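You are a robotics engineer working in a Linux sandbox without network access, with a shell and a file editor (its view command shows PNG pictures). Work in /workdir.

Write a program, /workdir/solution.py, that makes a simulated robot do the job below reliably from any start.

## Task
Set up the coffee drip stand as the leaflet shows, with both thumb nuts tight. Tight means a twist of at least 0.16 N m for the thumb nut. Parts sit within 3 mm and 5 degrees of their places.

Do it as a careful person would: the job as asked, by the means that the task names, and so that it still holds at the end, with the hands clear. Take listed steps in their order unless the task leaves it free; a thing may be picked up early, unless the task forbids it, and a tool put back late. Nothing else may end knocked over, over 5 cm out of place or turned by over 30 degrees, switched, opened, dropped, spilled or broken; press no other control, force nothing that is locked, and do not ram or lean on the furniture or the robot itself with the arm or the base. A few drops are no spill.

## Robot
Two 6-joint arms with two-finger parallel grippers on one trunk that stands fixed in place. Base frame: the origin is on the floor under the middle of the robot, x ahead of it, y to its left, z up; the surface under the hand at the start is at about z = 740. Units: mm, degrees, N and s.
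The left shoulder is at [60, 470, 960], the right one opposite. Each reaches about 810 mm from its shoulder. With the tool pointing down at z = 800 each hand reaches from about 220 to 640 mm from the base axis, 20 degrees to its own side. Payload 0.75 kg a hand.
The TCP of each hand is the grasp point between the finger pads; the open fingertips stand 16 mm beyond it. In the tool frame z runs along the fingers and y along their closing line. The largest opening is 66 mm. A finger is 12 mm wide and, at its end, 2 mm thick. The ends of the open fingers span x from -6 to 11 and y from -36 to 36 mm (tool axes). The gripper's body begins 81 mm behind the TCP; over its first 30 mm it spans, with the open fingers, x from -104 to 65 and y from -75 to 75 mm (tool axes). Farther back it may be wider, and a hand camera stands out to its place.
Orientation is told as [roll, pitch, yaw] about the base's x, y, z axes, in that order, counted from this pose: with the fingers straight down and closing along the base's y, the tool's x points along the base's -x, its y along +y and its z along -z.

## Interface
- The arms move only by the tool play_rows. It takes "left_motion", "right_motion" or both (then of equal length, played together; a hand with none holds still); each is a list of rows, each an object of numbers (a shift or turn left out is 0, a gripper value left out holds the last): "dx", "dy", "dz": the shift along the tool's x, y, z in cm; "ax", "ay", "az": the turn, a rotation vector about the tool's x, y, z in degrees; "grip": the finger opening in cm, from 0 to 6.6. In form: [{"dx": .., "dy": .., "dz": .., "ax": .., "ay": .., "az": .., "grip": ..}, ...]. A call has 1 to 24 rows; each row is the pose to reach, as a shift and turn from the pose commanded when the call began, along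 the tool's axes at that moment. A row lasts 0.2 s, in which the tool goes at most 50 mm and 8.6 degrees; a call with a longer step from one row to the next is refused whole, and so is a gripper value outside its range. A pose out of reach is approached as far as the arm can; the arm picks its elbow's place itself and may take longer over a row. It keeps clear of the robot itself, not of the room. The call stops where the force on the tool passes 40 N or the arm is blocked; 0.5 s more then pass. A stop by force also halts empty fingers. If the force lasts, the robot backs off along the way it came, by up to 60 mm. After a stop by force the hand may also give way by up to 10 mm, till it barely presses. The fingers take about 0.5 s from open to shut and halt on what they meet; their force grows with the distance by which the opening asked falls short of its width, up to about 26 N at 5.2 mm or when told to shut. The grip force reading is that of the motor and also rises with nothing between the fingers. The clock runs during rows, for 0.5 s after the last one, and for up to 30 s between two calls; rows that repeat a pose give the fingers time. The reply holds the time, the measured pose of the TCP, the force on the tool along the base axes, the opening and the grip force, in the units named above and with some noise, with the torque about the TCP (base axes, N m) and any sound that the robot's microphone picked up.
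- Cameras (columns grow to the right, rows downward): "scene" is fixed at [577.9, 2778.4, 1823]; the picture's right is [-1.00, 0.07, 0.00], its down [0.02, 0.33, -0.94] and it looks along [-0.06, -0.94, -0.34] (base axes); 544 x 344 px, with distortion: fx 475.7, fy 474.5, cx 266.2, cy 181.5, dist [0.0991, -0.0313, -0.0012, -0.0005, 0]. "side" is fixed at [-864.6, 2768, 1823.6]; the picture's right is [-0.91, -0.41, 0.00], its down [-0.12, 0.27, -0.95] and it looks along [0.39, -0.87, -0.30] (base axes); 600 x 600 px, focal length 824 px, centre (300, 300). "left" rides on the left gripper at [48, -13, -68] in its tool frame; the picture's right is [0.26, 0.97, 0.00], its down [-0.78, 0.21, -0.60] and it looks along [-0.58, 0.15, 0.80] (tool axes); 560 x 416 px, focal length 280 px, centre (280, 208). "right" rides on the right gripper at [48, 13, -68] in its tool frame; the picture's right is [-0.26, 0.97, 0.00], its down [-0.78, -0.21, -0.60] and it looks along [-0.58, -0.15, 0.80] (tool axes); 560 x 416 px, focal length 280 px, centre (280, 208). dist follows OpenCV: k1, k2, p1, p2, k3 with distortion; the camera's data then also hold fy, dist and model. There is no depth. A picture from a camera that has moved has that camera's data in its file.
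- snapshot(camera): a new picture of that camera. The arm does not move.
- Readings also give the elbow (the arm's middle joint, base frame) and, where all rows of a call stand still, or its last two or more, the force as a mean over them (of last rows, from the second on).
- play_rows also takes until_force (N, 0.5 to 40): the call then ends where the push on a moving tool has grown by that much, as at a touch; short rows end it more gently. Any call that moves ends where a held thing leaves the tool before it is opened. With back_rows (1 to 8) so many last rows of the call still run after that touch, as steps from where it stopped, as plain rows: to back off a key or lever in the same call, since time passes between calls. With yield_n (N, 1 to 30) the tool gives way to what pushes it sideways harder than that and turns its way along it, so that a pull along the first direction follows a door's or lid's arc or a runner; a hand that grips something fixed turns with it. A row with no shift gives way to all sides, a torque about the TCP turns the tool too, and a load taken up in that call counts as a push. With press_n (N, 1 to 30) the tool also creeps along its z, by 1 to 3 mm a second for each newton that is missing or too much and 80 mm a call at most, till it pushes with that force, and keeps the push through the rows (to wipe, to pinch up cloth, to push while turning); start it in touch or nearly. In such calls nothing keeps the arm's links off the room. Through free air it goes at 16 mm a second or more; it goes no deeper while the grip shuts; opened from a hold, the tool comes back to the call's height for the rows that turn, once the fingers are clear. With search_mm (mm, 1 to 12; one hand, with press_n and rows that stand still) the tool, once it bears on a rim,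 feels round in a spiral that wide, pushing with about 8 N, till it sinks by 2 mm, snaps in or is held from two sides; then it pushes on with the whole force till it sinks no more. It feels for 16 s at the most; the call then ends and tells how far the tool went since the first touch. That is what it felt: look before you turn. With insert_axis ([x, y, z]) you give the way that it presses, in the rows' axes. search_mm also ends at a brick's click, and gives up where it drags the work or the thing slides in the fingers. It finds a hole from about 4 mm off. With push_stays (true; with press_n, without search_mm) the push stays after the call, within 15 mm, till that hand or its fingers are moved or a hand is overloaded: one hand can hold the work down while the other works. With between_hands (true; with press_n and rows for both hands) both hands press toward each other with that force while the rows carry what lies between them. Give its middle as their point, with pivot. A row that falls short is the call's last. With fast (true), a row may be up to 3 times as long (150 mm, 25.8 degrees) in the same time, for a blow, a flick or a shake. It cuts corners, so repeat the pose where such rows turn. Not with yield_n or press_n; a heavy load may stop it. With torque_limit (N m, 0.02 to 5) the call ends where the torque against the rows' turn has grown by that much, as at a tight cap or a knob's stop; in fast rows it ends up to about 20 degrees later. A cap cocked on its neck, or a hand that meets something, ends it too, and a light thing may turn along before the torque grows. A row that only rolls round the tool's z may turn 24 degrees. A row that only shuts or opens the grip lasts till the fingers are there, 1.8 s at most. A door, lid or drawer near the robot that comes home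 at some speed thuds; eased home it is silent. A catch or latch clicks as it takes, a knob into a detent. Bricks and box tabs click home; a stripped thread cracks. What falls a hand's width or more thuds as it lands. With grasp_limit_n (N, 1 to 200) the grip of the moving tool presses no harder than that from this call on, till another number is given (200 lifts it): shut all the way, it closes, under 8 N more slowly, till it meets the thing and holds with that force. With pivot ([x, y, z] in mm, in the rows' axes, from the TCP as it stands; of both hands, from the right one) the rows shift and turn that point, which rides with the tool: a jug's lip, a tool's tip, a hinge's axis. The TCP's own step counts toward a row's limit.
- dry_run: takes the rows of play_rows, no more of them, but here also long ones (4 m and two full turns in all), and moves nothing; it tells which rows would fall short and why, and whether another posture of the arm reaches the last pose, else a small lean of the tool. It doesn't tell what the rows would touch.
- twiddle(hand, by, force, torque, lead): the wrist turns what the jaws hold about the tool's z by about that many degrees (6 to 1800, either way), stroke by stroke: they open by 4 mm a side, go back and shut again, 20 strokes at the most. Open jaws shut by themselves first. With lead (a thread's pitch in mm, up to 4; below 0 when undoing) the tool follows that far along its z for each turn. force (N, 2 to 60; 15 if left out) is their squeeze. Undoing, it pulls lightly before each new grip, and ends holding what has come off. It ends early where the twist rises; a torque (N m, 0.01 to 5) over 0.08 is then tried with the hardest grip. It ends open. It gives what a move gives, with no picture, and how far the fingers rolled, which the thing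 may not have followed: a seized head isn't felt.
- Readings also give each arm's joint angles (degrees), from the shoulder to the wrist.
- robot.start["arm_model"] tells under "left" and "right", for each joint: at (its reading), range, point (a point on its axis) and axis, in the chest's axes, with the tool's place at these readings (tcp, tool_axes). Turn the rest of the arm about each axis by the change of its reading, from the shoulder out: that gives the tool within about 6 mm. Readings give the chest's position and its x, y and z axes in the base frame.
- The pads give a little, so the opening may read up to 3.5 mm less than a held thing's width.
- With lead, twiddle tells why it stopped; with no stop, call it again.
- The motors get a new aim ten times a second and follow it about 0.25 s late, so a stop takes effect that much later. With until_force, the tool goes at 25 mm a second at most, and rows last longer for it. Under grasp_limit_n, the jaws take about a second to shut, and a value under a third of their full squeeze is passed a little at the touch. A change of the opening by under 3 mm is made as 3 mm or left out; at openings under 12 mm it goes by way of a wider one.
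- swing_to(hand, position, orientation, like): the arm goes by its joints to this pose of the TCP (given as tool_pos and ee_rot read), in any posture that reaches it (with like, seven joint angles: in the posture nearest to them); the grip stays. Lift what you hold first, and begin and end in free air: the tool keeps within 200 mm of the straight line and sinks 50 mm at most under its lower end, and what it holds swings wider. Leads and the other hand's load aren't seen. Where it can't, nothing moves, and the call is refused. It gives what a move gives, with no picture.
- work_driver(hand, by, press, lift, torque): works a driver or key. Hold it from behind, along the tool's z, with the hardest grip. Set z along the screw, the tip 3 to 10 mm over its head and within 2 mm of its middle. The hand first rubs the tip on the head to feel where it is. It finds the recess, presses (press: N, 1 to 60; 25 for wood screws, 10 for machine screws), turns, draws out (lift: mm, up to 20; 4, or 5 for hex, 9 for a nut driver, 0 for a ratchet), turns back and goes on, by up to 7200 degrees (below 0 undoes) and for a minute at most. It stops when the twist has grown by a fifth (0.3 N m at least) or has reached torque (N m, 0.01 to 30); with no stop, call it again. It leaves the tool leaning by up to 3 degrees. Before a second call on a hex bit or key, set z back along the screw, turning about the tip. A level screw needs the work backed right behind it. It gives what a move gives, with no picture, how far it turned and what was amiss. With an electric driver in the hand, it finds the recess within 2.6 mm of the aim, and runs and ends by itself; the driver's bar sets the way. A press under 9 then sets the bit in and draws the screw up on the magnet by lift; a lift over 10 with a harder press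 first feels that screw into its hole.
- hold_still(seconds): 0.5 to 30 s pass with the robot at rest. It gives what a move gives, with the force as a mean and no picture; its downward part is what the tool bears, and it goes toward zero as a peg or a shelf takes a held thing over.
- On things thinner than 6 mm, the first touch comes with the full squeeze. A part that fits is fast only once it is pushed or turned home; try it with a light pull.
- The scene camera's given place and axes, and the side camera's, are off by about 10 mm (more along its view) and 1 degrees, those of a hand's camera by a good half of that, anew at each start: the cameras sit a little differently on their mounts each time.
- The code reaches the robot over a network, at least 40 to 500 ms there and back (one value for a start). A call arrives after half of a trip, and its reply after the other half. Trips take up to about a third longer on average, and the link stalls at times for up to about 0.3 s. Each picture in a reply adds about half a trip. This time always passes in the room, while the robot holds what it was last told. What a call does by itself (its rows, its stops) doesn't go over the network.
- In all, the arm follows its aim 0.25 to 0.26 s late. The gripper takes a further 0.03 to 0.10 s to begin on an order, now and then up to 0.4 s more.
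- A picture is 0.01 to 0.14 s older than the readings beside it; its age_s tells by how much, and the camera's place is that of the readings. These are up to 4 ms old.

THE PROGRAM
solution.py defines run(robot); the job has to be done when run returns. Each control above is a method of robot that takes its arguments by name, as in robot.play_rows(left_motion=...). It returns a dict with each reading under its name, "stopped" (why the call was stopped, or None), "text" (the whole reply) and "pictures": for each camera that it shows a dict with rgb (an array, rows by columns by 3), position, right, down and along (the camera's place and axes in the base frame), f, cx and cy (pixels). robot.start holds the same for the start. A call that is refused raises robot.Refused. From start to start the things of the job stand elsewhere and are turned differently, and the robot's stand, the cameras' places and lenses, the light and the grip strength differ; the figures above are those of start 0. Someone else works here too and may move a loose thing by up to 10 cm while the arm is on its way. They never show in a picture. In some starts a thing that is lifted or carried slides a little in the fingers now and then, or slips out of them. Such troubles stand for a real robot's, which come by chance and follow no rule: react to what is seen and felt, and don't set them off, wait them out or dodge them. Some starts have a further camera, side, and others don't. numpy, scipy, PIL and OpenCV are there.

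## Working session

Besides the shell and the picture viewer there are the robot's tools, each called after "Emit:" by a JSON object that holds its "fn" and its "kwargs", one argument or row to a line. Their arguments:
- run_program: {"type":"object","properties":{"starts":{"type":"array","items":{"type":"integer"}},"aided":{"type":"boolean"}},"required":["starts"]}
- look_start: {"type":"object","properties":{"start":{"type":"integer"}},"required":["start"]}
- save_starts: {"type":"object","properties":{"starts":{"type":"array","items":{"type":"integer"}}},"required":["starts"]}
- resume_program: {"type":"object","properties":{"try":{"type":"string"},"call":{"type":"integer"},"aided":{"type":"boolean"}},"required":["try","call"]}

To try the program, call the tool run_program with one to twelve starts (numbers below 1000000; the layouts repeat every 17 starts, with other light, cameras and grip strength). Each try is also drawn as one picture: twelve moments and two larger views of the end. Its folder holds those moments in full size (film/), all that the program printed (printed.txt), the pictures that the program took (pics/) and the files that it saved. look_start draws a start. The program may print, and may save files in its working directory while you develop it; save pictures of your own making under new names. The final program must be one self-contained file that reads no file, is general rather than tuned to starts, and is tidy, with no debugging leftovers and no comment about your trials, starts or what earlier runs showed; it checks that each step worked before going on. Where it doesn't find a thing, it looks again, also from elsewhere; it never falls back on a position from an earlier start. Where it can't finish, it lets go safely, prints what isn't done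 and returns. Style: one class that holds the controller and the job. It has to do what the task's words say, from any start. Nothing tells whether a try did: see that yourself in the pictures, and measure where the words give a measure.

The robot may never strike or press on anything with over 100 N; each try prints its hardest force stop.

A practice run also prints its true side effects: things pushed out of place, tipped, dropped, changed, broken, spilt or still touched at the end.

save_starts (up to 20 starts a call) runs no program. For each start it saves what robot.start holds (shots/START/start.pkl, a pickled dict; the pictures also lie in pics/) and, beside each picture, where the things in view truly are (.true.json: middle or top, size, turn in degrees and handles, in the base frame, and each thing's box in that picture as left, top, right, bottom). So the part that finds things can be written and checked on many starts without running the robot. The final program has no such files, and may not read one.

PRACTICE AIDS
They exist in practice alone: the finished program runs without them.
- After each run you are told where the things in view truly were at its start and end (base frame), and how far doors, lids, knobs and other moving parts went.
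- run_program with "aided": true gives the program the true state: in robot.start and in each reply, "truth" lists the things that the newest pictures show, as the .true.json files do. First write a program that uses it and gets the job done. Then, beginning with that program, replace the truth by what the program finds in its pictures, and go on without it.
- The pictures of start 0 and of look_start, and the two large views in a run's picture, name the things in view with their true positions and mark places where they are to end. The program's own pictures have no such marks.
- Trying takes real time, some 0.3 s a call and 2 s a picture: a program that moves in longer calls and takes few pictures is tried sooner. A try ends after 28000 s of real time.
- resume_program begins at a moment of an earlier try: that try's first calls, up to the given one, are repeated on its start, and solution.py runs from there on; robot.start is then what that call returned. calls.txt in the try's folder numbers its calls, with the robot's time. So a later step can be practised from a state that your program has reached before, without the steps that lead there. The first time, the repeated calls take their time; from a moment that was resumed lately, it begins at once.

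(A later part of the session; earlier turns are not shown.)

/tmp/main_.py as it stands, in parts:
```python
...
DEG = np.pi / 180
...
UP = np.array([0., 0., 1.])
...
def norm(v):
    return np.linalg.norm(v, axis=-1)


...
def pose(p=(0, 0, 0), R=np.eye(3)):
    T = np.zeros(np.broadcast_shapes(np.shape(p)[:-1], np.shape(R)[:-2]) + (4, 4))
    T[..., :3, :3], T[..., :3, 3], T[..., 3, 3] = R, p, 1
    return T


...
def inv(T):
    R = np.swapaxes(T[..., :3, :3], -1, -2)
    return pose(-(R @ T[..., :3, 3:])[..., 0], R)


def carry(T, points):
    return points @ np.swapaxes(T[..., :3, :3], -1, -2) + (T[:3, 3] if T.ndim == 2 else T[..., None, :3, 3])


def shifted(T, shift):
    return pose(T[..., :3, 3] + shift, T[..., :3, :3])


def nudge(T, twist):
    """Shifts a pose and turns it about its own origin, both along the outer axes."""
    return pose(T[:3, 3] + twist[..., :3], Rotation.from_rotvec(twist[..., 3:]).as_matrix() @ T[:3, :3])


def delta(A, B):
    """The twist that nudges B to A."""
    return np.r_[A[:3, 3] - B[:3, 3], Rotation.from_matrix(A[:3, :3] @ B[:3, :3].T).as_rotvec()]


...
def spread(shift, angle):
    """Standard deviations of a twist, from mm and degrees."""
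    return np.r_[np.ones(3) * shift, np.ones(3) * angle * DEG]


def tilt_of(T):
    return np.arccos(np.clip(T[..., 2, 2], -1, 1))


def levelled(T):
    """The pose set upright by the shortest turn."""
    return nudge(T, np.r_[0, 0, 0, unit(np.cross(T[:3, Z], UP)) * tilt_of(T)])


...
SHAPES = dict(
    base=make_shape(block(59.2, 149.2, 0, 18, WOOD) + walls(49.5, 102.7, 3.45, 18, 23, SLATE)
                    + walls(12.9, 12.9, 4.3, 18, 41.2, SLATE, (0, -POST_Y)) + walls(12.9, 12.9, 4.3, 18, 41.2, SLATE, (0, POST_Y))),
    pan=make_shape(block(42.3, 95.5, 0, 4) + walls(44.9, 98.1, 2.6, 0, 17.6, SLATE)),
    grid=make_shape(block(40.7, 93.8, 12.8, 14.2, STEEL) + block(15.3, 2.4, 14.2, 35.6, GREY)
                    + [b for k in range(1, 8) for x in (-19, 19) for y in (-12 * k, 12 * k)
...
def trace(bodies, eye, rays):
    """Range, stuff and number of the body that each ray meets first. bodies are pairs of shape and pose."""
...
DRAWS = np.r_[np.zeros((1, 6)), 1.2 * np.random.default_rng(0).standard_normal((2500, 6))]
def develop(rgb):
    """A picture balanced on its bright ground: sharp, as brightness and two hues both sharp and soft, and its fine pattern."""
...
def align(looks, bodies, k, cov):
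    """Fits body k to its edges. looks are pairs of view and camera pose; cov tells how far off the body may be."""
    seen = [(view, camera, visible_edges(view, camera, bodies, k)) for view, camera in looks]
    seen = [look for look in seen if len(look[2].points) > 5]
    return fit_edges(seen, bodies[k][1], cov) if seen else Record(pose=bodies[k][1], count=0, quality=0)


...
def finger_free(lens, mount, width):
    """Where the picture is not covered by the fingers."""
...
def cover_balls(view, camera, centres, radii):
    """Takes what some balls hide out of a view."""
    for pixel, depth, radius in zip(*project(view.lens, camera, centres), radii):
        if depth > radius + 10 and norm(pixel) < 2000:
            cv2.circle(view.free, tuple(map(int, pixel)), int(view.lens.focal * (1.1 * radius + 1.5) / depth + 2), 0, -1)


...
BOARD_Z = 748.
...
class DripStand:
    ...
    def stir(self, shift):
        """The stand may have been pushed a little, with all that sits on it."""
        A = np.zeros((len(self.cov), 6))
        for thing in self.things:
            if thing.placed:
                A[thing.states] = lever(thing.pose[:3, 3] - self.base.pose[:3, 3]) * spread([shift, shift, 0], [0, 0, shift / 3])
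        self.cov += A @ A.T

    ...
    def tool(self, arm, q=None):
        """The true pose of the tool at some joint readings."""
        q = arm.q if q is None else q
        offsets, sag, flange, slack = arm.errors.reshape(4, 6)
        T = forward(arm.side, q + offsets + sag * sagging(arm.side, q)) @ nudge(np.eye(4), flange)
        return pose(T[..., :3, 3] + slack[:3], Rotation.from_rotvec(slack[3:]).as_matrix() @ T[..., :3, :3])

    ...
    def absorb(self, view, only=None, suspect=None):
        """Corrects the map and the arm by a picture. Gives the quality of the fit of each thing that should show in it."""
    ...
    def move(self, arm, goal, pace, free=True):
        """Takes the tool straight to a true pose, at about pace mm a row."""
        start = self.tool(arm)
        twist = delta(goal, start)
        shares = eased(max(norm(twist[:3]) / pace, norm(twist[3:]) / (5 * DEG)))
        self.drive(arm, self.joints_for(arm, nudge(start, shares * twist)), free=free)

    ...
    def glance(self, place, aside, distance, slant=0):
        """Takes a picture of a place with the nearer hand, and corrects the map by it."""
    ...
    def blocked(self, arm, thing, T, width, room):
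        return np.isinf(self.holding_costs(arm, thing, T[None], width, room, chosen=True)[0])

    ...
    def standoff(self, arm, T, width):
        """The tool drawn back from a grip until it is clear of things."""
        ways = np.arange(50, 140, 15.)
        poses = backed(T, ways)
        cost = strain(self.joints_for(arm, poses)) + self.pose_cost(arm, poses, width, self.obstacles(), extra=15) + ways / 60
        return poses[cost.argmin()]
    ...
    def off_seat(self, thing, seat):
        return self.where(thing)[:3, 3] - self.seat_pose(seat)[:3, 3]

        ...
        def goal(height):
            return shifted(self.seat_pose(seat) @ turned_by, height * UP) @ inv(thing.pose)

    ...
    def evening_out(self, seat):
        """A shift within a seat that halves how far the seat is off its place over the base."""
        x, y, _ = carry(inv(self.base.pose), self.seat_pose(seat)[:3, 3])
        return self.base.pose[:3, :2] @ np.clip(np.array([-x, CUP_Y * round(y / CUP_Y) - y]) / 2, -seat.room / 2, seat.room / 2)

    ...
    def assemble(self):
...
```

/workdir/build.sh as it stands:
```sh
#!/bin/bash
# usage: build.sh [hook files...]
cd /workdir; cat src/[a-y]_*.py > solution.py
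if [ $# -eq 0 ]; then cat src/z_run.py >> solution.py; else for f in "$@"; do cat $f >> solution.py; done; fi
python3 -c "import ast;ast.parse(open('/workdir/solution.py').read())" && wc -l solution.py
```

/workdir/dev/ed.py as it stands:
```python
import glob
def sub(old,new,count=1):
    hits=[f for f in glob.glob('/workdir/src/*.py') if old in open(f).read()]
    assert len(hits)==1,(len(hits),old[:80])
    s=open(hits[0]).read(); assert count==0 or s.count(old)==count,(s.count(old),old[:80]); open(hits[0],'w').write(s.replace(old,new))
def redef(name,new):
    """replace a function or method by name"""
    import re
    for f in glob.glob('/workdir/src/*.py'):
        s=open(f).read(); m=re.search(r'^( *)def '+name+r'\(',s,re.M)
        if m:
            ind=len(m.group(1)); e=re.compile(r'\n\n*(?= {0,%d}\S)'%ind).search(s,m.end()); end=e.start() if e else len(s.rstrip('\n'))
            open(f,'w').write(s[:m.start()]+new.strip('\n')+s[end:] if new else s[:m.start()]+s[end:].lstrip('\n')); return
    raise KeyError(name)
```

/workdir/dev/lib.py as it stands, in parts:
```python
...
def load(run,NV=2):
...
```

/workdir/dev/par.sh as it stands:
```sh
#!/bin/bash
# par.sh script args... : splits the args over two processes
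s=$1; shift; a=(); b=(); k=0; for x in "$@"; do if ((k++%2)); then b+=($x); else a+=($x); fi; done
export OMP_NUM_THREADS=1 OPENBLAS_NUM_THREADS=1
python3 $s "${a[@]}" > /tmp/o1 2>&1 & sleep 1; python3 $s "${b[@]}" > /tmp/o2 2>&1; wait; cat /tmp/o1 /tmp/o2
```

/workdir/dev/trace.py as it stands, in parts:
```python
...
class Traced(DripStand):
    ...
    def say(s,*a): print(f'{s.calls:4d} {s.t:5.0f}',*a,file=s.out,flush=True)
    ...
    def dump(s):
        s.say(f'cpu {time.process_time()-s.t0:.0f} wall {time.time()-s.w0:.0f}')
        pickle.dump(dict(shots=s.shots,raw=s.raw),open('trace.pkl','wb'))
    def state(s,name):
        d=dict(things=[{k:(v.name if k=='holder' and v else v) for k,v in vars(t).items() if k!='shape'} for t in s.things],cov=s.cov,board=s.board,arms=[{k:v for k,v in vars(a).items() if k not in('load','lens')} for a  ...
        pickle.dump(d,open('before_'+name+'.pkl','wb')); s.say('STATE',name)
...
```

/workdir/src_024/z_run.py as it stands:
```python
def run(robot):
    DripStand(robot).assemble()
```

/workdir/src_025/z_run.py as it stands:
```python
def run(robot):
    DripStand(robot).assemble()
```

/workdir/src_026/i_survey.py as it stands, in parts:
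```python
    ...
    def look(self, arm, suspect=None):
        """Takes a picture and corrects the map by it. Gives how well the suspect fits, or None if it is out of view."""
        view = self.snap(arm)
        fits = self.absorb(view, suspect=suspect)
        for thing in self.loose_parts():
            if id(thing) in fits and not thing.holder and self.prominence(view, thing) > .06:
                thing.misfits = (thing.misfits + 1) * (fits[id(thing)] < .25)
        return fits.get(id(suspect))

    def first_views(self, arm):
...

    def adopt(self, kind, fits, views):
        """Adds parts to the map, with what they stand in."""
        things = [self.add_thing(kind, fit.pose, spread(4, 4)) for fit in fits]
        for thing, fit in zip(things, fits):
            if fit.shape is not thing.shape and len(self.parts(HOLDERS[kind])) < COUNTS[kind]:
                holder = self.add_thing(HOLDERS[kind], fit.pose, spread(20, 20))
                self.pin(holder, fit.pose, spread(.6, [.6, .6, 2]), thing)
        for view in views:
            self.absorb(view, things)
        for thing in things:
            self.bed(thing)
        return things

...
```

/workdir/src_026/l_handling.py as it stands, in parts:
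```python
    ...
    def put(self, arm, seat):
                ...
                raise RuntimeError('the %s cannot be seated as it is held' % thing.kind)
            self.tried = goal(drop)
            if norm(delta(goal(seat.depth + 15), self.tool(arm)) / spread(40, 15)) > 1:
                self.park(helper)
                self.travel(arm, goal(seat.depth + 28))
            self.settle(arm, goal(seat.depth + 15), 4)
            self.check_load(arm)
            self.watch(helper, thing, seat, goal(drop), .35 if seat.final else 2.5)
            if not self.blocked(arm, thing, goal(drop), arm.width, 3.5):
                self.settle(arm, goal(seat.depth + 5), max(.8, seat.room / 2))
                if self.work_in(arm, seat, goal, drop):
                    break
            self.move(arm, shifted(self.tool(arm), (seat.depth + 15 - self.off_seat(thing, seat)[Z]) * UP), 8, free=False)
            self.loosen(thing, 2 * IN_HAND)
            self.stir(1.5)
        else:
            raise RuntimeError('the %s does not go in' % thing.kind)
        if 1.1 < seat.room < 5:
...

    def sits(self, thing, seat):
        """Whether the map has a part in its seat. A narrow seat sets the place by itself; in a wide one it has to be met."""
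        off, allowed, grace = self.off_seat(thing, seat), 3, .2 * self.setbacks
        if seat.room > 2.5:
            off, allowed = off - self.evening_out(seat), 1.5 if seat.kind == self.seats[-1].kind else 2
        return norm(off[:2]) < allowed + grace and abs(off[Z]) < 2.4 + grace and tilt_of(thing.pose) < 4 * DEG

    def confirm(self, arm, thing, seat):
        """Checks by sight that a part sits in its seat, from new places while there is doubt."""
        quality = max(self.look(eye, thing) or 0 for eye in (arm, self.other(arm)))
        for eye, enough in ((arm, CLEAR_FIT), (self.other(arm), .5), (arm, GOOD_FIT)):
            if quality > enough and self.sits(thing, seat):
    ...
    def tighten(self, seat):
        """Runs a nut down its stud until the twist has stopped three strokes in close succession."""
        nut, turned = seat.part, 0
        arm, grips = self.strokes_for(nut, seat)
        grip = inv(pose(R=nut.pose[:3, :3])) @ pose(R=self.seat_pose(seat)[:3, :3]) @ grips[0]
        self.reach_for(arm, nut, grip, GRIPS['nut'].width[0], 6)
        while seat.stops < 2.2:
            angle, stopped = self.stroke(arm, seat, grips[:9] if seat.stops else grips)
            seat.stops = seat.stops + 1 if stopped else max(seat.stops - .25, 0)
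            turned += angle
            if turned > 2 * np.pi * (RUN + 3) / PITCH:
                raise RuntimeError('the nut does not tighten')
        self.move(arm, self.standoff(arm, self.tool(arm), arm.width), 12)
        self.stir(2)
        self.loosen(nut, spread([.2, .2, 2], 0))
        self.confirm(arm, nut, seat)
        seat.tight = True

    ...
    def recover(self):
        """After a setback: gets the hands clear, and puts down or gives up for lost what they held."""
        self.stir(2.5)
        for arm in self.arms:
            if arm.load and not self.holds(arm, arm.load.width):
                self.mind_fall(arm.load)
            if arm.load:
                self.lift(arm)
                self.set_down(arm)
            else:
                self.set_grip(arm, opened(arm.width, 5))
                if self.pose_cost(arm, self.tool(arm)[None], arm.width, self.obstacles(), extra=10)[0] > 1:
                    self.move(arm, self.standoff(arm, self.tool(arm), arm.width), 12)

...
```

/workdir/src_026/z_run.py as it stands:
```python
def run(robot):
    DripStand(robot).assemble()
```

```bash
cd /workdir && for r in runs/02[45]_start*/log.txt; do grep -l '\*pan:0.0[0-3]\|\*brid:0.0[0-9]' $r; done; echo; grep -h 'SETBACK\|DROP\|FAILED' runs/024_start142/log.txt | cut -c1-150; echo; grep -B3 -A22 -m1 '\*pan:0.01' runs/02[45]_start*/log.txt | cut -c1-190 | sed 's/runs.//; s/.log.txt//' | head -60;  grep -h -B4 -A16 -m1 '\*brid:0.05' runs/02[45]_start*/log.txt | cut -c1-170; echo; awk '$1>=780 && $1<=815' runs/025_start147/log.txt | cut -c1-170
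```

```text
 465   878 SETBACK RuntimeError('the bridge cannot be seated as it is held')
 471   889 SETBACK RuntimeError('the right arm was stopped: stopped in row 7 (right hand): the force on the tool passed its limit at 40 N (the reading
 476   894 SETBACK RuntimeError('the right arm was stopped: stopped in row 5 (right hand): the force on the tool passed its limit at 40 N (the reading
 481   900 SETBACK RuntimeError('the right arm was stopped: stopped in row 5 (right hand): the force on the tool passed its limit at 40 N (the reading
 486   906 SETBACK RuntimeError('the right arm was stopped: stopped in row 6 (right hand): the force on the tool passed its limit at 40 N (the reading
 491   911 SETBACK RuntimeError('the right arm was stopped: stopped in row 4 (right hand): the force on the tool passed its limit at 40 N (the reading
 496   916 SETBACK RuntimeError('the right arm was stopped: stopped in row 5 (right hand): the force on the tool passed its limit at 40 N (the reading
 502   927 SETBACK RuntimeError('the bridge slipped')
 575  1143 SETBACK RuntimeError('the beaker sits askew')
 593  1189 SETBACK RuntimeError('the beaker is not in its seat')
 651  1350 SETBACK RuntimeError('the beaker is not where it was')
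 761  1668 SETBACK RuntimeError('the fingers are held up at the beaker')
 761  1668 FAILED bridge the fingers are held up at the beaker


 781  1672   settle 2 [-0.8  0.1  0.4]
 782  1673   grip 0 -> 54.6 f33.2 moved [ 1.1  0.4 -0.1]
 783  1675 PUT cup right [505.  -86.4 892.7] 
 785  1677   look r *cup:0.39 | hand cup [-0.   0.4  0.  -0.1 -0.   0.1] | off [  61.3 -312.9 -119.8] tilt 0.2 sd 2.37
 788  1687   settle 1 [ 0.1 -0.2  2.8]
 790  1688   look r brid:0.78 *cup:0.49 | hand cup [ 0.3  0.5  0.4 -0.3  0.2  0.1] | off [-1.   0.3 32. ] tilt 0.2 sd 0.52
 790  1688   vantage 0.52->0.36 cpu 0.9 [490.8  32.4 996.3]
 793  1696   look l base:0.16 brid:0.65 *cup:0.42 | hand cup [ 0.5  0.7 -0.2 -0.6  0.2  0.1] | off [-1.6  0.6 32.7] tilt 0.5 sd 0.39
 793  1696   vantage 0.39->0.33 cpu 0.9 [ 362.7  -22.2 1011. ]
 796  1703   settle 3 [-0.3 -0.1  1.2]
 797  1705   rub 0 [-0.4  0.8 -1.5 -0.1  0.   0.4] F [-2.0, -0.2, -3.5] | off [-0.4  0.7  6.5] tilt 0.1 sd 0.39
 798  1707   rub 0 [-0.4  0.9  0.3  0.   0.   0.2] F [-0.2, -0.6, -0.9] | off [-0.4  1.  -1.1] tilt 0.0 sd 0.39
 802  1712   settle 4 [-1.8  1.  -2.1]
 803  1714   grip 63 -> 62.4 f0.1 moved [ 0.  -0.1  0.1]
 806  1718   look r base:0.12 brid:0.53 ?cup:0.52 
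 808  1720   look l base:0.15 brid:0.81 ?cup:0.35 
 809  1726   vantage 1.13->0.46 cpu 0.9 [ 499.  -130.6  984.4]
 812  1732   look r base:0.74 brid:0.75 ?cup:0.51 
 812  1732   end off [-0.9  0.2 -0.3] tilt 0.3
 812  1732 STATE disc
 812  1732 cpu 109 wall 2752
 812  1732   plan cpu 2.0
 812  1732 TAKE disc right  cost 2.7 at [ 312.  -345.   748.4] tilt 20 grip [-0.9  0.9 33.7] rel -22 lean 17 heading 43
 815  1741   look r base:0.56 ?disc:0.63 
```

```bash
cd /workdir && cat > dev/t23.py <<'EOF'
"""stand displaced in the map: is it found again from the views taken?"""
exec(open('/workdir/dev/lib.py').read())
rng=np.random.default_rng(0)
def views(run):
    D=pickle.load(open(run+'/trace.pkl','rb')); C=[k+1 for k,r in enumerate(D['raw']) if r[0]=='snapshot']
    PIC=dict(zip(C[::-1],sorted(glob.glob(run+'/pics/*.png'),key=lambda f:-int(os.path.basename(f).split('_')[0]))))
    for s in D['shots']:
        def make(s=s):
            v=develop(np.array(Image.open(PIC[s['call']]).convert('RGB'))); v.lens=Record(focal=s['lens'][0],centre=s["lens"][1],size=(416,560)); v.camera=s['camera']; v.free=finger_free(v.lens,s['mount'],s["width"])
            cover_balls(v,v.camera,*s['other'][:2]); return v
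        yield s,make
def on_stand(T,B):
    p=carry(inv(B),T[:3,3]); return abs(p[0])<6 and abs(p[1])<135
def search(v,B,placed,k):
    fits=[]
    doubt=np.diag(spread([10,10,1],[.3,.3,4])**2)
    for d in DRAWS[:NS]*spread([14,14,0],[0,0,7]):
        T=nudge(B[k][1],d)
        for share in (1,.04):
            push=T@inv(B[k][1]); fit=align([(v,v.camera)],[(sh,push@W if p else W) for (sh,W),p in zip(B,placed)],k,share*doubt); T=fit.pose
        fits.append(fit)
    return max(fits,key=lambda f:f.quality)
NS=int(os.environ.get('NS',5))
if __name__=='__main__':
  for run in sys.argv[1:]:
    run=glob.glob(f'runs/{run}')[0]; out=[]; t0=time.time()
    for s,make in list(views(run))[20::7]:
        q=s['things'][0][2]
        if q is None: continue
        B0=s['things'][0][1]; placed=[on_stand(t[1],B0) for t in s['things']]
        d=rng.standard_normal(6)*spread([14,14,0],[0,0,7]) if '142' not in run else np.zeros(6); push=nudge(B0,d)@inv(B0)
        B=[(SHAPES[t[0]],push@t[1] if p else t[1]) for t,p in zip(s['things'],placed)]
        v=make(); f=search(v,B,placed,0); e=delta(f.pose,B0)/spread(1,1)
        out.append(f"{s['call']}:{q:.2f}>{f.quality:.2f}/{f.count:.0f}/{norm(e[:2]):.0f},{abs(e[5]):.0f}"+('!!' if f.quality>.55 and (norm(e[:2])>4 or abs(e[5])>2) else ''))
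    print(run[5:],f'{(time.time()-t0)/len(out):.1f}s',*out)
EOF
bash dev/par.sh dev/t23.py 025_start126 025_start131 025_start147 025_start157 024_start142 025_start193
```

```text
025_start126 0.6s 167:0.80>0.81/107/0,0 195:0.68>0.77/49/2,1 281:0.85>0.88/48/2,0 313:0.73>0.75/60/1,0 348:0.80>0.81/156/0,0 384:0.57>0.57/202/0,0 447:0.65>0.68/141/0,0 660:0.74>0.77/88/1,0 696:0.49>0.51/29/1,0
025_start147 0.6s 72:0.78>0.67/113/24,0!! 112:0.49>0.60/46/3,1 152:0.67>0.73/169/0,0 190:0.68>0.70/266/0,0 217:0.74>0.76/102/1,0 255:0.94>0.93/72/1,0 288:0.55>0.66/204/2,0 325:0.68>0.72/264/1,0 362:0.69>0.71/69/1,1 459:0.81>0.73/15/8,3!! 752:0.55>0.36/33/7,1 818:0.58>0.58/153/0,0 1018:0.94>0.94/70/3,0
024_start142 0.6s 68:0.70>0.71/556/1,0 104:0.82>0.85/56/16,0!! 182:0.63>0.65/302/0,0 225:0.72>0.72/354/1,0 251:0.48>0.56/130/2,0 292:0.80>0.82/89/0,0 326:0.61>0.62/80/0,0 354:0.58>0.61/25/5,2!! 389:0.58>0.60/276/1,0 425:0.69>0.72/24/1,0 526:0.07>0.76/348/34,0!! 604:0.33>0.63/307/33,0!! 656:0.15>0.38/451/18,1 679:0.14>0.69/155/21,3!! 702:0.13>0.77/109/20,3!! 726:0.03>0.06/260/26,5
025_start131 0.6s 72:0.44>0.46/97/0,0 105:0.53>0.55/359/0,0 179:0.69>0.69/157/0,0 217:0.65>0.69/50/2,1 246:0.72>0.75/188/0,0 277:0.59>0.61/207/2,0 344:0.62>0.64/173/3,0 736:0.45>0.28/75/17,7 773:0.37>0.13/20/17,2 808:0.56>0.63/48/10,1!! 880:0.63>0.63/54/0,0 946:0.88>0.89/67/1,0
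025_start157 0.6s 123:0.55>0.56/513/0,0 153:0.85>0.85/142/0,0 179:0.64>0.65/436/0,0 214:0.91>0.93/70/3,0 249:0.51>0.54/116/0,0 279:0.73>0.72/106/0,0 319:0.71>0.72/280/0,0 353:0.77>0.77/306/0,0 387:0.83>0.89/83/0,0 422:0.46>0.47/322/0,0 707:0.75>0.66/44/5,2!! 803:0.57>0.36/62/8,3 873:0.60>0.58/22/5,1!! 939:0.30>0.09/37/45,3
025_start193 0.6s 68:0.72>0.73/548/1,0 101:0.73>0.74/199/0,0 136:0.73>0.73/99/0,0 175:0.69>0.71/123/0,0 200:0.48>0.61/30/4,0 231:0.55>0.62/35/1,1 267:0.59>0.58/103/0,0 299:0.79>0.79/279/0,0 325:0.67>0.68/192/1,0 363:0.72>0.71/50/3,1 398:0.66>0.55/68/5,2!! 839:0.42>0.76/16/6,3!!
```

```bash
cd /workdir && cat > /tmp/s.py <<'EOF'
exec(open('/workdir/dev/lib.py').read())
def on_stand(T,B):
    p=carry(inv(B),T[:3,3]); return abs(p[0])<6 and abs(p[1])<135
for run in sorted(glob.glob('runs/02[2345]_start*')):
    S=pickle.load(open(run+'/trace.pkl','rb'))['shots']; out=[]
    for kinds,th in ((('base','bridge'),.3),(('base','bridge'),.4),(('base','bridge','pan','grid'),.4)):
        streak=0; worst=(0,0)
        for s in S:
            q=[t[2] for t in s['things'] if t[0] in kinds and t[2] is not None and on_stand(t[1],s['things'][0][1])]
            if q: streak=(streak+1)*int(max(q)<th); worst=max(worst,(streak,s['call']))
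        out.append(worst)
    if max(out)[0]>1: print(run[5:],*out)
EOF
python3 /tmp/s.py
```

```text
Traceback (most recent call last):
  File "/tmp/s.py", line 5, in <module>
    S=pickle.load(open(run+'/trace.pkl','rb'))['shots']; out=[]
                  ~~~~^^^^^^^^^^^^^^^^^^^^^^^
FileNotFoundError: [Errno 2] No such file or directory: 'runs/022_start2/trace.pkl'
```

```bash
cd /workdir && sed -i "s#sorted(glob.glob('runs/02\[2345\]_start\*'))#sorted(os.path.dirname(f) for f in glob.glob('runs/02[1-5]_start*/trace.pkl'))#" /tmp/s.py && python3 /tmp/s.py
```

```text
021_start100 (2, 139) (2, 139) (2, 139)
021_start101 (1, 688) (3, 665) (3, 665)
021_start86 (1, 14) (2, 819) (2, 819)
021_start89 (1, 802) (2, 809) (2, 809)
021_start91 (1, 1244) (2, 581) (2, 581)
021_start93 (0, 902) (2, 132) (2, 132)
021_start96 (1, 655) (3, 666) (3, 666)
023_start102 (2, 817) (2, 1020) (2, 1020)
023_start103 (1, 14) (2, 224) (2, 224)
023_start106 (2, 195) (3, 195) (3, 195)
023_start107 (1, 338) (2, 159) (2, 159)
023_start108 (1, 3942) (2, 599) (2, 599)
023_start112 (2, 173) (2, 173) (2, 173)
023_start114 (1, 165) (2, 165) (2, 165)
023_start118 (3, 1106) (8, 438) (3, 1106)
024_start119 (1, 14) (2, 595) (1, 779)
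024_start122 (2, 596) (3, 596) (3, 596)
024_start123 (1, 882) (2, 479) (2, 479)
024_start125 (1, 553) (2, 364) (2, 364)
024_start127 (1, 677) (3, 682) (2, 682)
024_start130 (1, 675) (3, 685) (3, 685)
024_start135 (1, 976) (2, 833) (1, 976)
024_start142 (37, 757) (58, 757) (58, 757)
024_start159 (2, 79) (2, 207) (2, 207)
025_start131 (2, 439) (3, 439) (3, 439)
025_start136 (1, 562) (2, 787) (1, 562)
025_start137 (1, 118) (4, 118) (4, 118)
025_start138 (2, 290) (3, 290) (1, 714)
025_start152 (2, 905) (3, 905) (3, 905)
025_start193 (1, 85) (2, 944) (2, 944)
```

```bash
cd /workdir && cat > /tmp/e.py <<'EOF'
exec(open('dev/ed.py').read())
redef('sits','''
    def sits(self, thing, seat):
        """Whether the map has a part in its seat. A narrow seat sets the place by itself; in a wide one it has to be met.

        A nut may lean on its stud: turning sets it straight, whereas lifting it might pull the post out."""
        off, allowed, grace = self.off_seat(thing, seat), 3, .2 * self.setbacks
        if seat.room > 2.5:
            off, allowed = off - self.evening_out(seat), 1.5 if seat.kind == self.seats[-1].kind else 2
        upright = tilt_of(thing.pose) < (15 if thing.kind == 'nut' else 4) * DEG
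        return upright and norm(off[:2]) < allowed + grace and abs(off[Z]) < 2.4 + grace
''')
sub('''        return fits.get(id(suspect))
''','''        frame = [fits[id(thing)] for thing in self.things if thing.placed and thing.kind in ('base', 'bridge') and id(thing) in fits]
        if frame:
            self.base.misfits = (self.base.misfits + 1) * (max(frame) < .3)
        return fits.get(id(suspect))
''')
sub('''    def adopt(self, kind, fits, views):''','''    def stand_moved(self):
        return self.base is not None and self.base.misfits > 2

    def fit_stand(self, view, T):
        """Fits the base from a rough guess of its pose, taking along all that sits on it."""
        for size in (10, 2):
            push = T @ inv(self.base.pose)
            bodies = [(thing.shape, push @ thing.pose if thing.placed else thing.pose) for thing in self.things]
            fit = align([(view, view.camera)], bodies, 0, np.diag((size * spread([1, 1, .1], [.03, .03, .4])) ** 2))
            T = fit.pose
        return fit

    def find_stand(self):
        """Finds the stand again after it has been pushed aside."""
        for aside in (0, -30, 30):
            view = self.glance(self.base.pose[:3, 3], aside, 340)
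            fits = [self.fit_stand(view, nudge(self.base.pose, draw * spread([14, 14, 0], [0, 0, 7]))) for draw in DRAWS[:10]]
            best = max(fits, key=lambda fit: fit.quality * (fit.count > 150))
            if best.quality > .45 and best.count > 150:
                push = shifted(levelled(best.pose), (BOARD_Z - best.pose[Z, 3]) * UP) @ inv(self.base.pose)
                for thing in self.things:
                    thing.pose = push @ thing.pose if thing.placed else thing.pose
                self.base.misfits = 0
                self.stir(4)
                return self.absorb(view)
        raise RuntimeError('the stand is not where it was')

    def adopt(self, kind, fits, views):''')
sub('''            if not self.blocked(arm, thing, goal(drop), arm.width, 3.5):
''','''            if seat.final and self.stand_moved():
                raise RuntimeError('the stand has moved')
            if not self.blocked(arm, thing, goal(drop), arm.width, 3.5):
''')
sub('''                    self.move(arm, self.standoff(arm, self.tool(arm), arm.width), 12)

    def mind_fall''','''                    self.move(arm, self.standoff(arm, self.tool(arm), arm.width), 12)
        if self.stand_moved():
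            self.find_stand()

    def mind_fall''')
sub('''"""After a setback: gets the hands clear, and puts down or gives up for lost what they held."""''','''"""After a setback: gets the hands clear, puts down or gives up for lost what they held, and minds a pushed stand."""''')
EOF
python3 /tmp/e.py; cat dev/drops.py; cat > dev/shove.py <<'EOF'
class Shoved(Traced):
    """dev only: falsifies the stand's place in the map in some starts"""
    def do_step(s,kind):
        key=int(abs(s.robot.start['pictures']['left']['f']*1000))
        if kind==s.when: 
            T=nudge(s.base.pose,np.array([s.sx*16,-14,0,0,0,7*DEG*s.sx])); push=T@inv(s.base.pose)
            for t in s.things:
                if t.placed: t.pose=push@t.pose
            s.say('SHOVED')
        return super().do_step(kind)
    def find_stand(s):
        T=s.base.pose
        try: return super().find_stand()
        finally: s.say('  FOUND STAND',delta(s.base.pose,T)/spread(1,1))
EOF
python3 - <<'EOF'
import pickle
for s in (0,1):
    d=pickle.load(open(f'/workdir/shots/{s}/start.pkl','rb')); print([k for k in d]); break
EOF
head -c 600 runs/026_start205/printed.txt; ls runs/026_start205/pics | head -5; for s in 204 205 212 210 213 215 206; do python3 -c "
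import json;print($s,json.load(open('runs/026_start$s/pics/'+sorted(__import__('os').listdir('runs/026_start$s/pics'))[0])))"; done
```

```text
class Clumsy(Traced):
    """dev only: practises recovery by letting go of some parts on the way"""
    rate=.22
    def __init__(s,robot):
        super().__init__(robot); key=int(abs(robot.start['left_tool_pos'][0]*10+robot.start['right_tool_pos'][1]*70+robot.start['left_tool_pos'][2]*130))
        s.luck=np.random.default_rng(key); s.clumsy=s.luck.random()<SHARE; s.dropped=[]; s.say('CLUMSY',s.clumsy)
    def travel(s,arm,goal,grip=None):
        if s.clumsy and arm.load and s.seat is not None and not tilt_of(s.seat.attitude) and s.dropped.count(arm.load.kind)<1 and s.luck.random()<dict(bridge=.7,pan=.4,grid=.4).get(arm.load.kind,.16):
            path=joint_path(arm.side,[arm.q,*s.find_way(arm,goal,arm.width)]); k=int(s.luck.integers(1,len(path)+1)); s.dropped.append(arm.load.kind)
            s.drive(arm,path[:k]); s.say('DROP',arm.load.kind,f'{k}/{len(path)}',s.where(arm.load)[:3,3],f'tilt {tilt_of(s.where(arm.load))/DEG:.0f}')
            s.set_grip(arm,min(arm.width+12,66)); s.robot.hold_still(seconds=.5); s.set_grip(arm,0)
            raise RuntimeError('practice drop of the '+arm.load.kind)
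        return super().travel(arm,goal,grip)
def run(robot):
    j=Clumsy(robot)
    try: j.assemble()
    except Exception: j.say(traceback.format_exc()); print('CRASH',traceback.format_exc()[-300:])
    j.state('end'); j.dump(); print(f'{j.calls} calls {j.t:.0f}s drops {j.dropped}', *[t[:40] for t in j.troubles if 'FAIL' in t],len(j.troubles),sep='; ')
SHARE=.6
['stopped', 'text', 't', 'left_tool_pos', 'left_ee_rot', 'left_ft_force', 'left_ft_torque', 'left_width', 'left_finger_force', 'left_joint angles', 'left_elbow', 'right_tool_pos', 'right_ee_rot', 'right_ft_force', 'right_ft_torque', 'right_width', 'right_finger_force', 'right_joint angles', 'right_elbow', 'chest position', 'chest axes', 'pictures', 'arm_model']
setback: the nut sits askew
setback: the nut is not in its seat
setback: the left arm was stopped: stopped in row 6 (left hand): the force on the tool passed its limit at 40 N (the readings are from after the stop); the commanded pose is now the measured one
setback: the left arm was stopped: stopped in row 5 (left hand): the force on the tool passed its limit at 53 N (the readings are from after the stop); the commanded pose is now the measured one
setback: the fingers missed the nut
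setback: the fingers missed the nut
setback: the fingers missed the nut
setback: the fingers missed the nut
se000_left.json
000_left.png
000_right.json
000_right.png
000_scene.json
204 {'position': [318.5, 191.1, 1118.2], 'right': [-0.2561, 0.9666, 0.0102], 'down': [0.7795, 0.2003, 0.5935], 'along': [0.5716, 0.1599, -0.8047], 'f': 279.8, 'cx': 280.0, 'cy': 208.0, 'age_s': 0.103}
205 {'position': [332.9, 294.0, 1069.8], 'right': [-0.2543, 0.9671, 0.0062], 'down': [0.7827, 0.202, 0.5886], 'along': [0.568, 0.1545, -0.8084], 'f': 279.8, 'cx': 280.0, 'cy': 208.0, 'age_s': 0.039}
212 {'position': [360.1, 279.3, 1083.9], 'right': [-0.2548, 0.9669, 0.0101], 'down': [0.7811, 0.1996, 0.5916], 'along': [0.5701, 0.1587, -0.8062], 'f': 279.8, 'cx': 280.0, 'cy': 208.0, 'age_s': 0.038}
210 {'position': [378.5, 281.5, 1116.5], 'right': [-0.2526, 0.9676, 0.009], 'down': [0.7807, 0.1983, 0.5925], 'along': [0.5715, 0.1567, -0.8055], 'f': 279.8, 'cx': 280.0, 'cy': 208.0, 'age_s': 0.079}
213 {'position': [324.9, 180.3, 1103.3], 'right': [-0.2551, 0.9669, 0.0085], 'down': [0.7817, 0.2011, 0.5902], 'along': [0.569, 0.1572, -0.8072], 'f': 279.8, 'cx': 280.0, 'cy': 208.0, 'age_s': 0.035}
215 {'position': [287.9, 100.3, 1081.5], 'right': [-0.2548, 0.9669, 0.0104], 'down': [0.7801, 0.1992, 0.5931], 'along': [0.5715, 0.1592, -0.8051], 'f': 279.8, 'cx': 280.0, 'cy': 208.0, 'age_s': 0.021}
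206 {'position': [305.0, 213.5, 1090.7], 'right': [-0.2574, 0.9662, 0.0099], 'down': [0.7813, 0.2021, 0.5906], 'along': [0.5687, 0.1597, -0.8069], 'f': 279.8, 'cx': 280.0, 'cy': 208.0, 'age_s': 0.087}
```

```bash
cd /workdir && cat > dev/shove.py <<'EOF'
class Shoved(Traced):
    """dev only: falsifies the stand's place in the map in some starts"""
    def __init__(s,robot):
        super().__init__(robot); p=np.array(robot.start['pictures']['left']['position'])
        plain=[[318.5,191.1,1118.2],[332.9,294.0,1069.8],[360.1,279.3,1083.9],[378.5,281.5,1116.5],[324.9,180.3,1103.3],[287.9,100.3,1081.5],[305.0,213.5,1090.7]]
        luck=np.random.default_rng(int(p.sum()*10)); s.sx=luck.choice([-1,1])
        s.when=None if norm(p-plain).min()<1.5 else luck.choice(['beaker','post','bridge','nut','nut','cup','lid']); s.say('SHOVE AT',s.when)
    def do_step(s,kind):
        if kind==s.when:
            T=nudge(s.base.pose,np.array([s.sx*16,-14,0,0,0,7*DEG*s.sx])); push=T@inv(s.base.pose)
            for t in s.things:
                if t.placed: t.pose=push@t.pose
            s.say('SHOVED',s.sx)
        return super().do_step(kind)
    def find_stand(s):
        T=s.base.pose
        try: return super().find_stand()
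        finally: s.say('  FOUND STAND',delta(s.base.pose,T)/spread(1,1))
def run(robot):
    j=Shoved(robot)
    try: j.assemble()
    except Exception: j.say(traceback.format_exc()); print('CRASH',traceback.format_exc()[-300:])
    j.state('end'); j.dump(); print(f'{j.calls} calls {j.t:.0f}s shove {j.when}', *[t[:40] for t in j.troubles[:6]],len(j.troubles),sep='; ')
EOF
cat > /tmp/t.py <<'EOF'
exec(open('/workdir/dev/t23.py').read().split("NS=int")[0])
run='runs/025_start157'; d=pickle.load(open(run+'/before_cup.pkl','rb'))
class R: start=pickle.load(open('/workdir/shots/0/start.pkl','rb')); Refused=KeyError
j=DripStand(R); j.things=[Record(**t,shape=SHAPES[t['kind']]) for t in d['things']]; j.cov=d['cov']; j.base=j.things[0]; j.board=d['board']
s,make=[x for x in views(run) if x[0]['call']==123][0]; v=make(); B0=s['things'][0][1]
for t,u in zip(j.things,s['things']): t.pose=u[1]; t.placed=on_stand(u[1],B0)
push=nudge(B0,np.array([16,-14,0,0,0,7*DEG]))@inv(B0)
for t in j.things:
    if t.placed: t.pose=push@t.pose
j.glance=lambda *a: v; j.absorb=lambda v: None; j.base.misfits=3
t0=time.time(); j.find_stand(); print(delta(j.base.pose,B0)/spread(1,1), j.stand_moved(), time.time()-t0)
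EOF
python3 /tmp/t.py && ./build.sh dev/trace.py dev/shove.py
```

```text
[-0.21  0.26  0.18 -0.01 -0.01  0.42] False 1.0699937343597412
2134 solution.py
```

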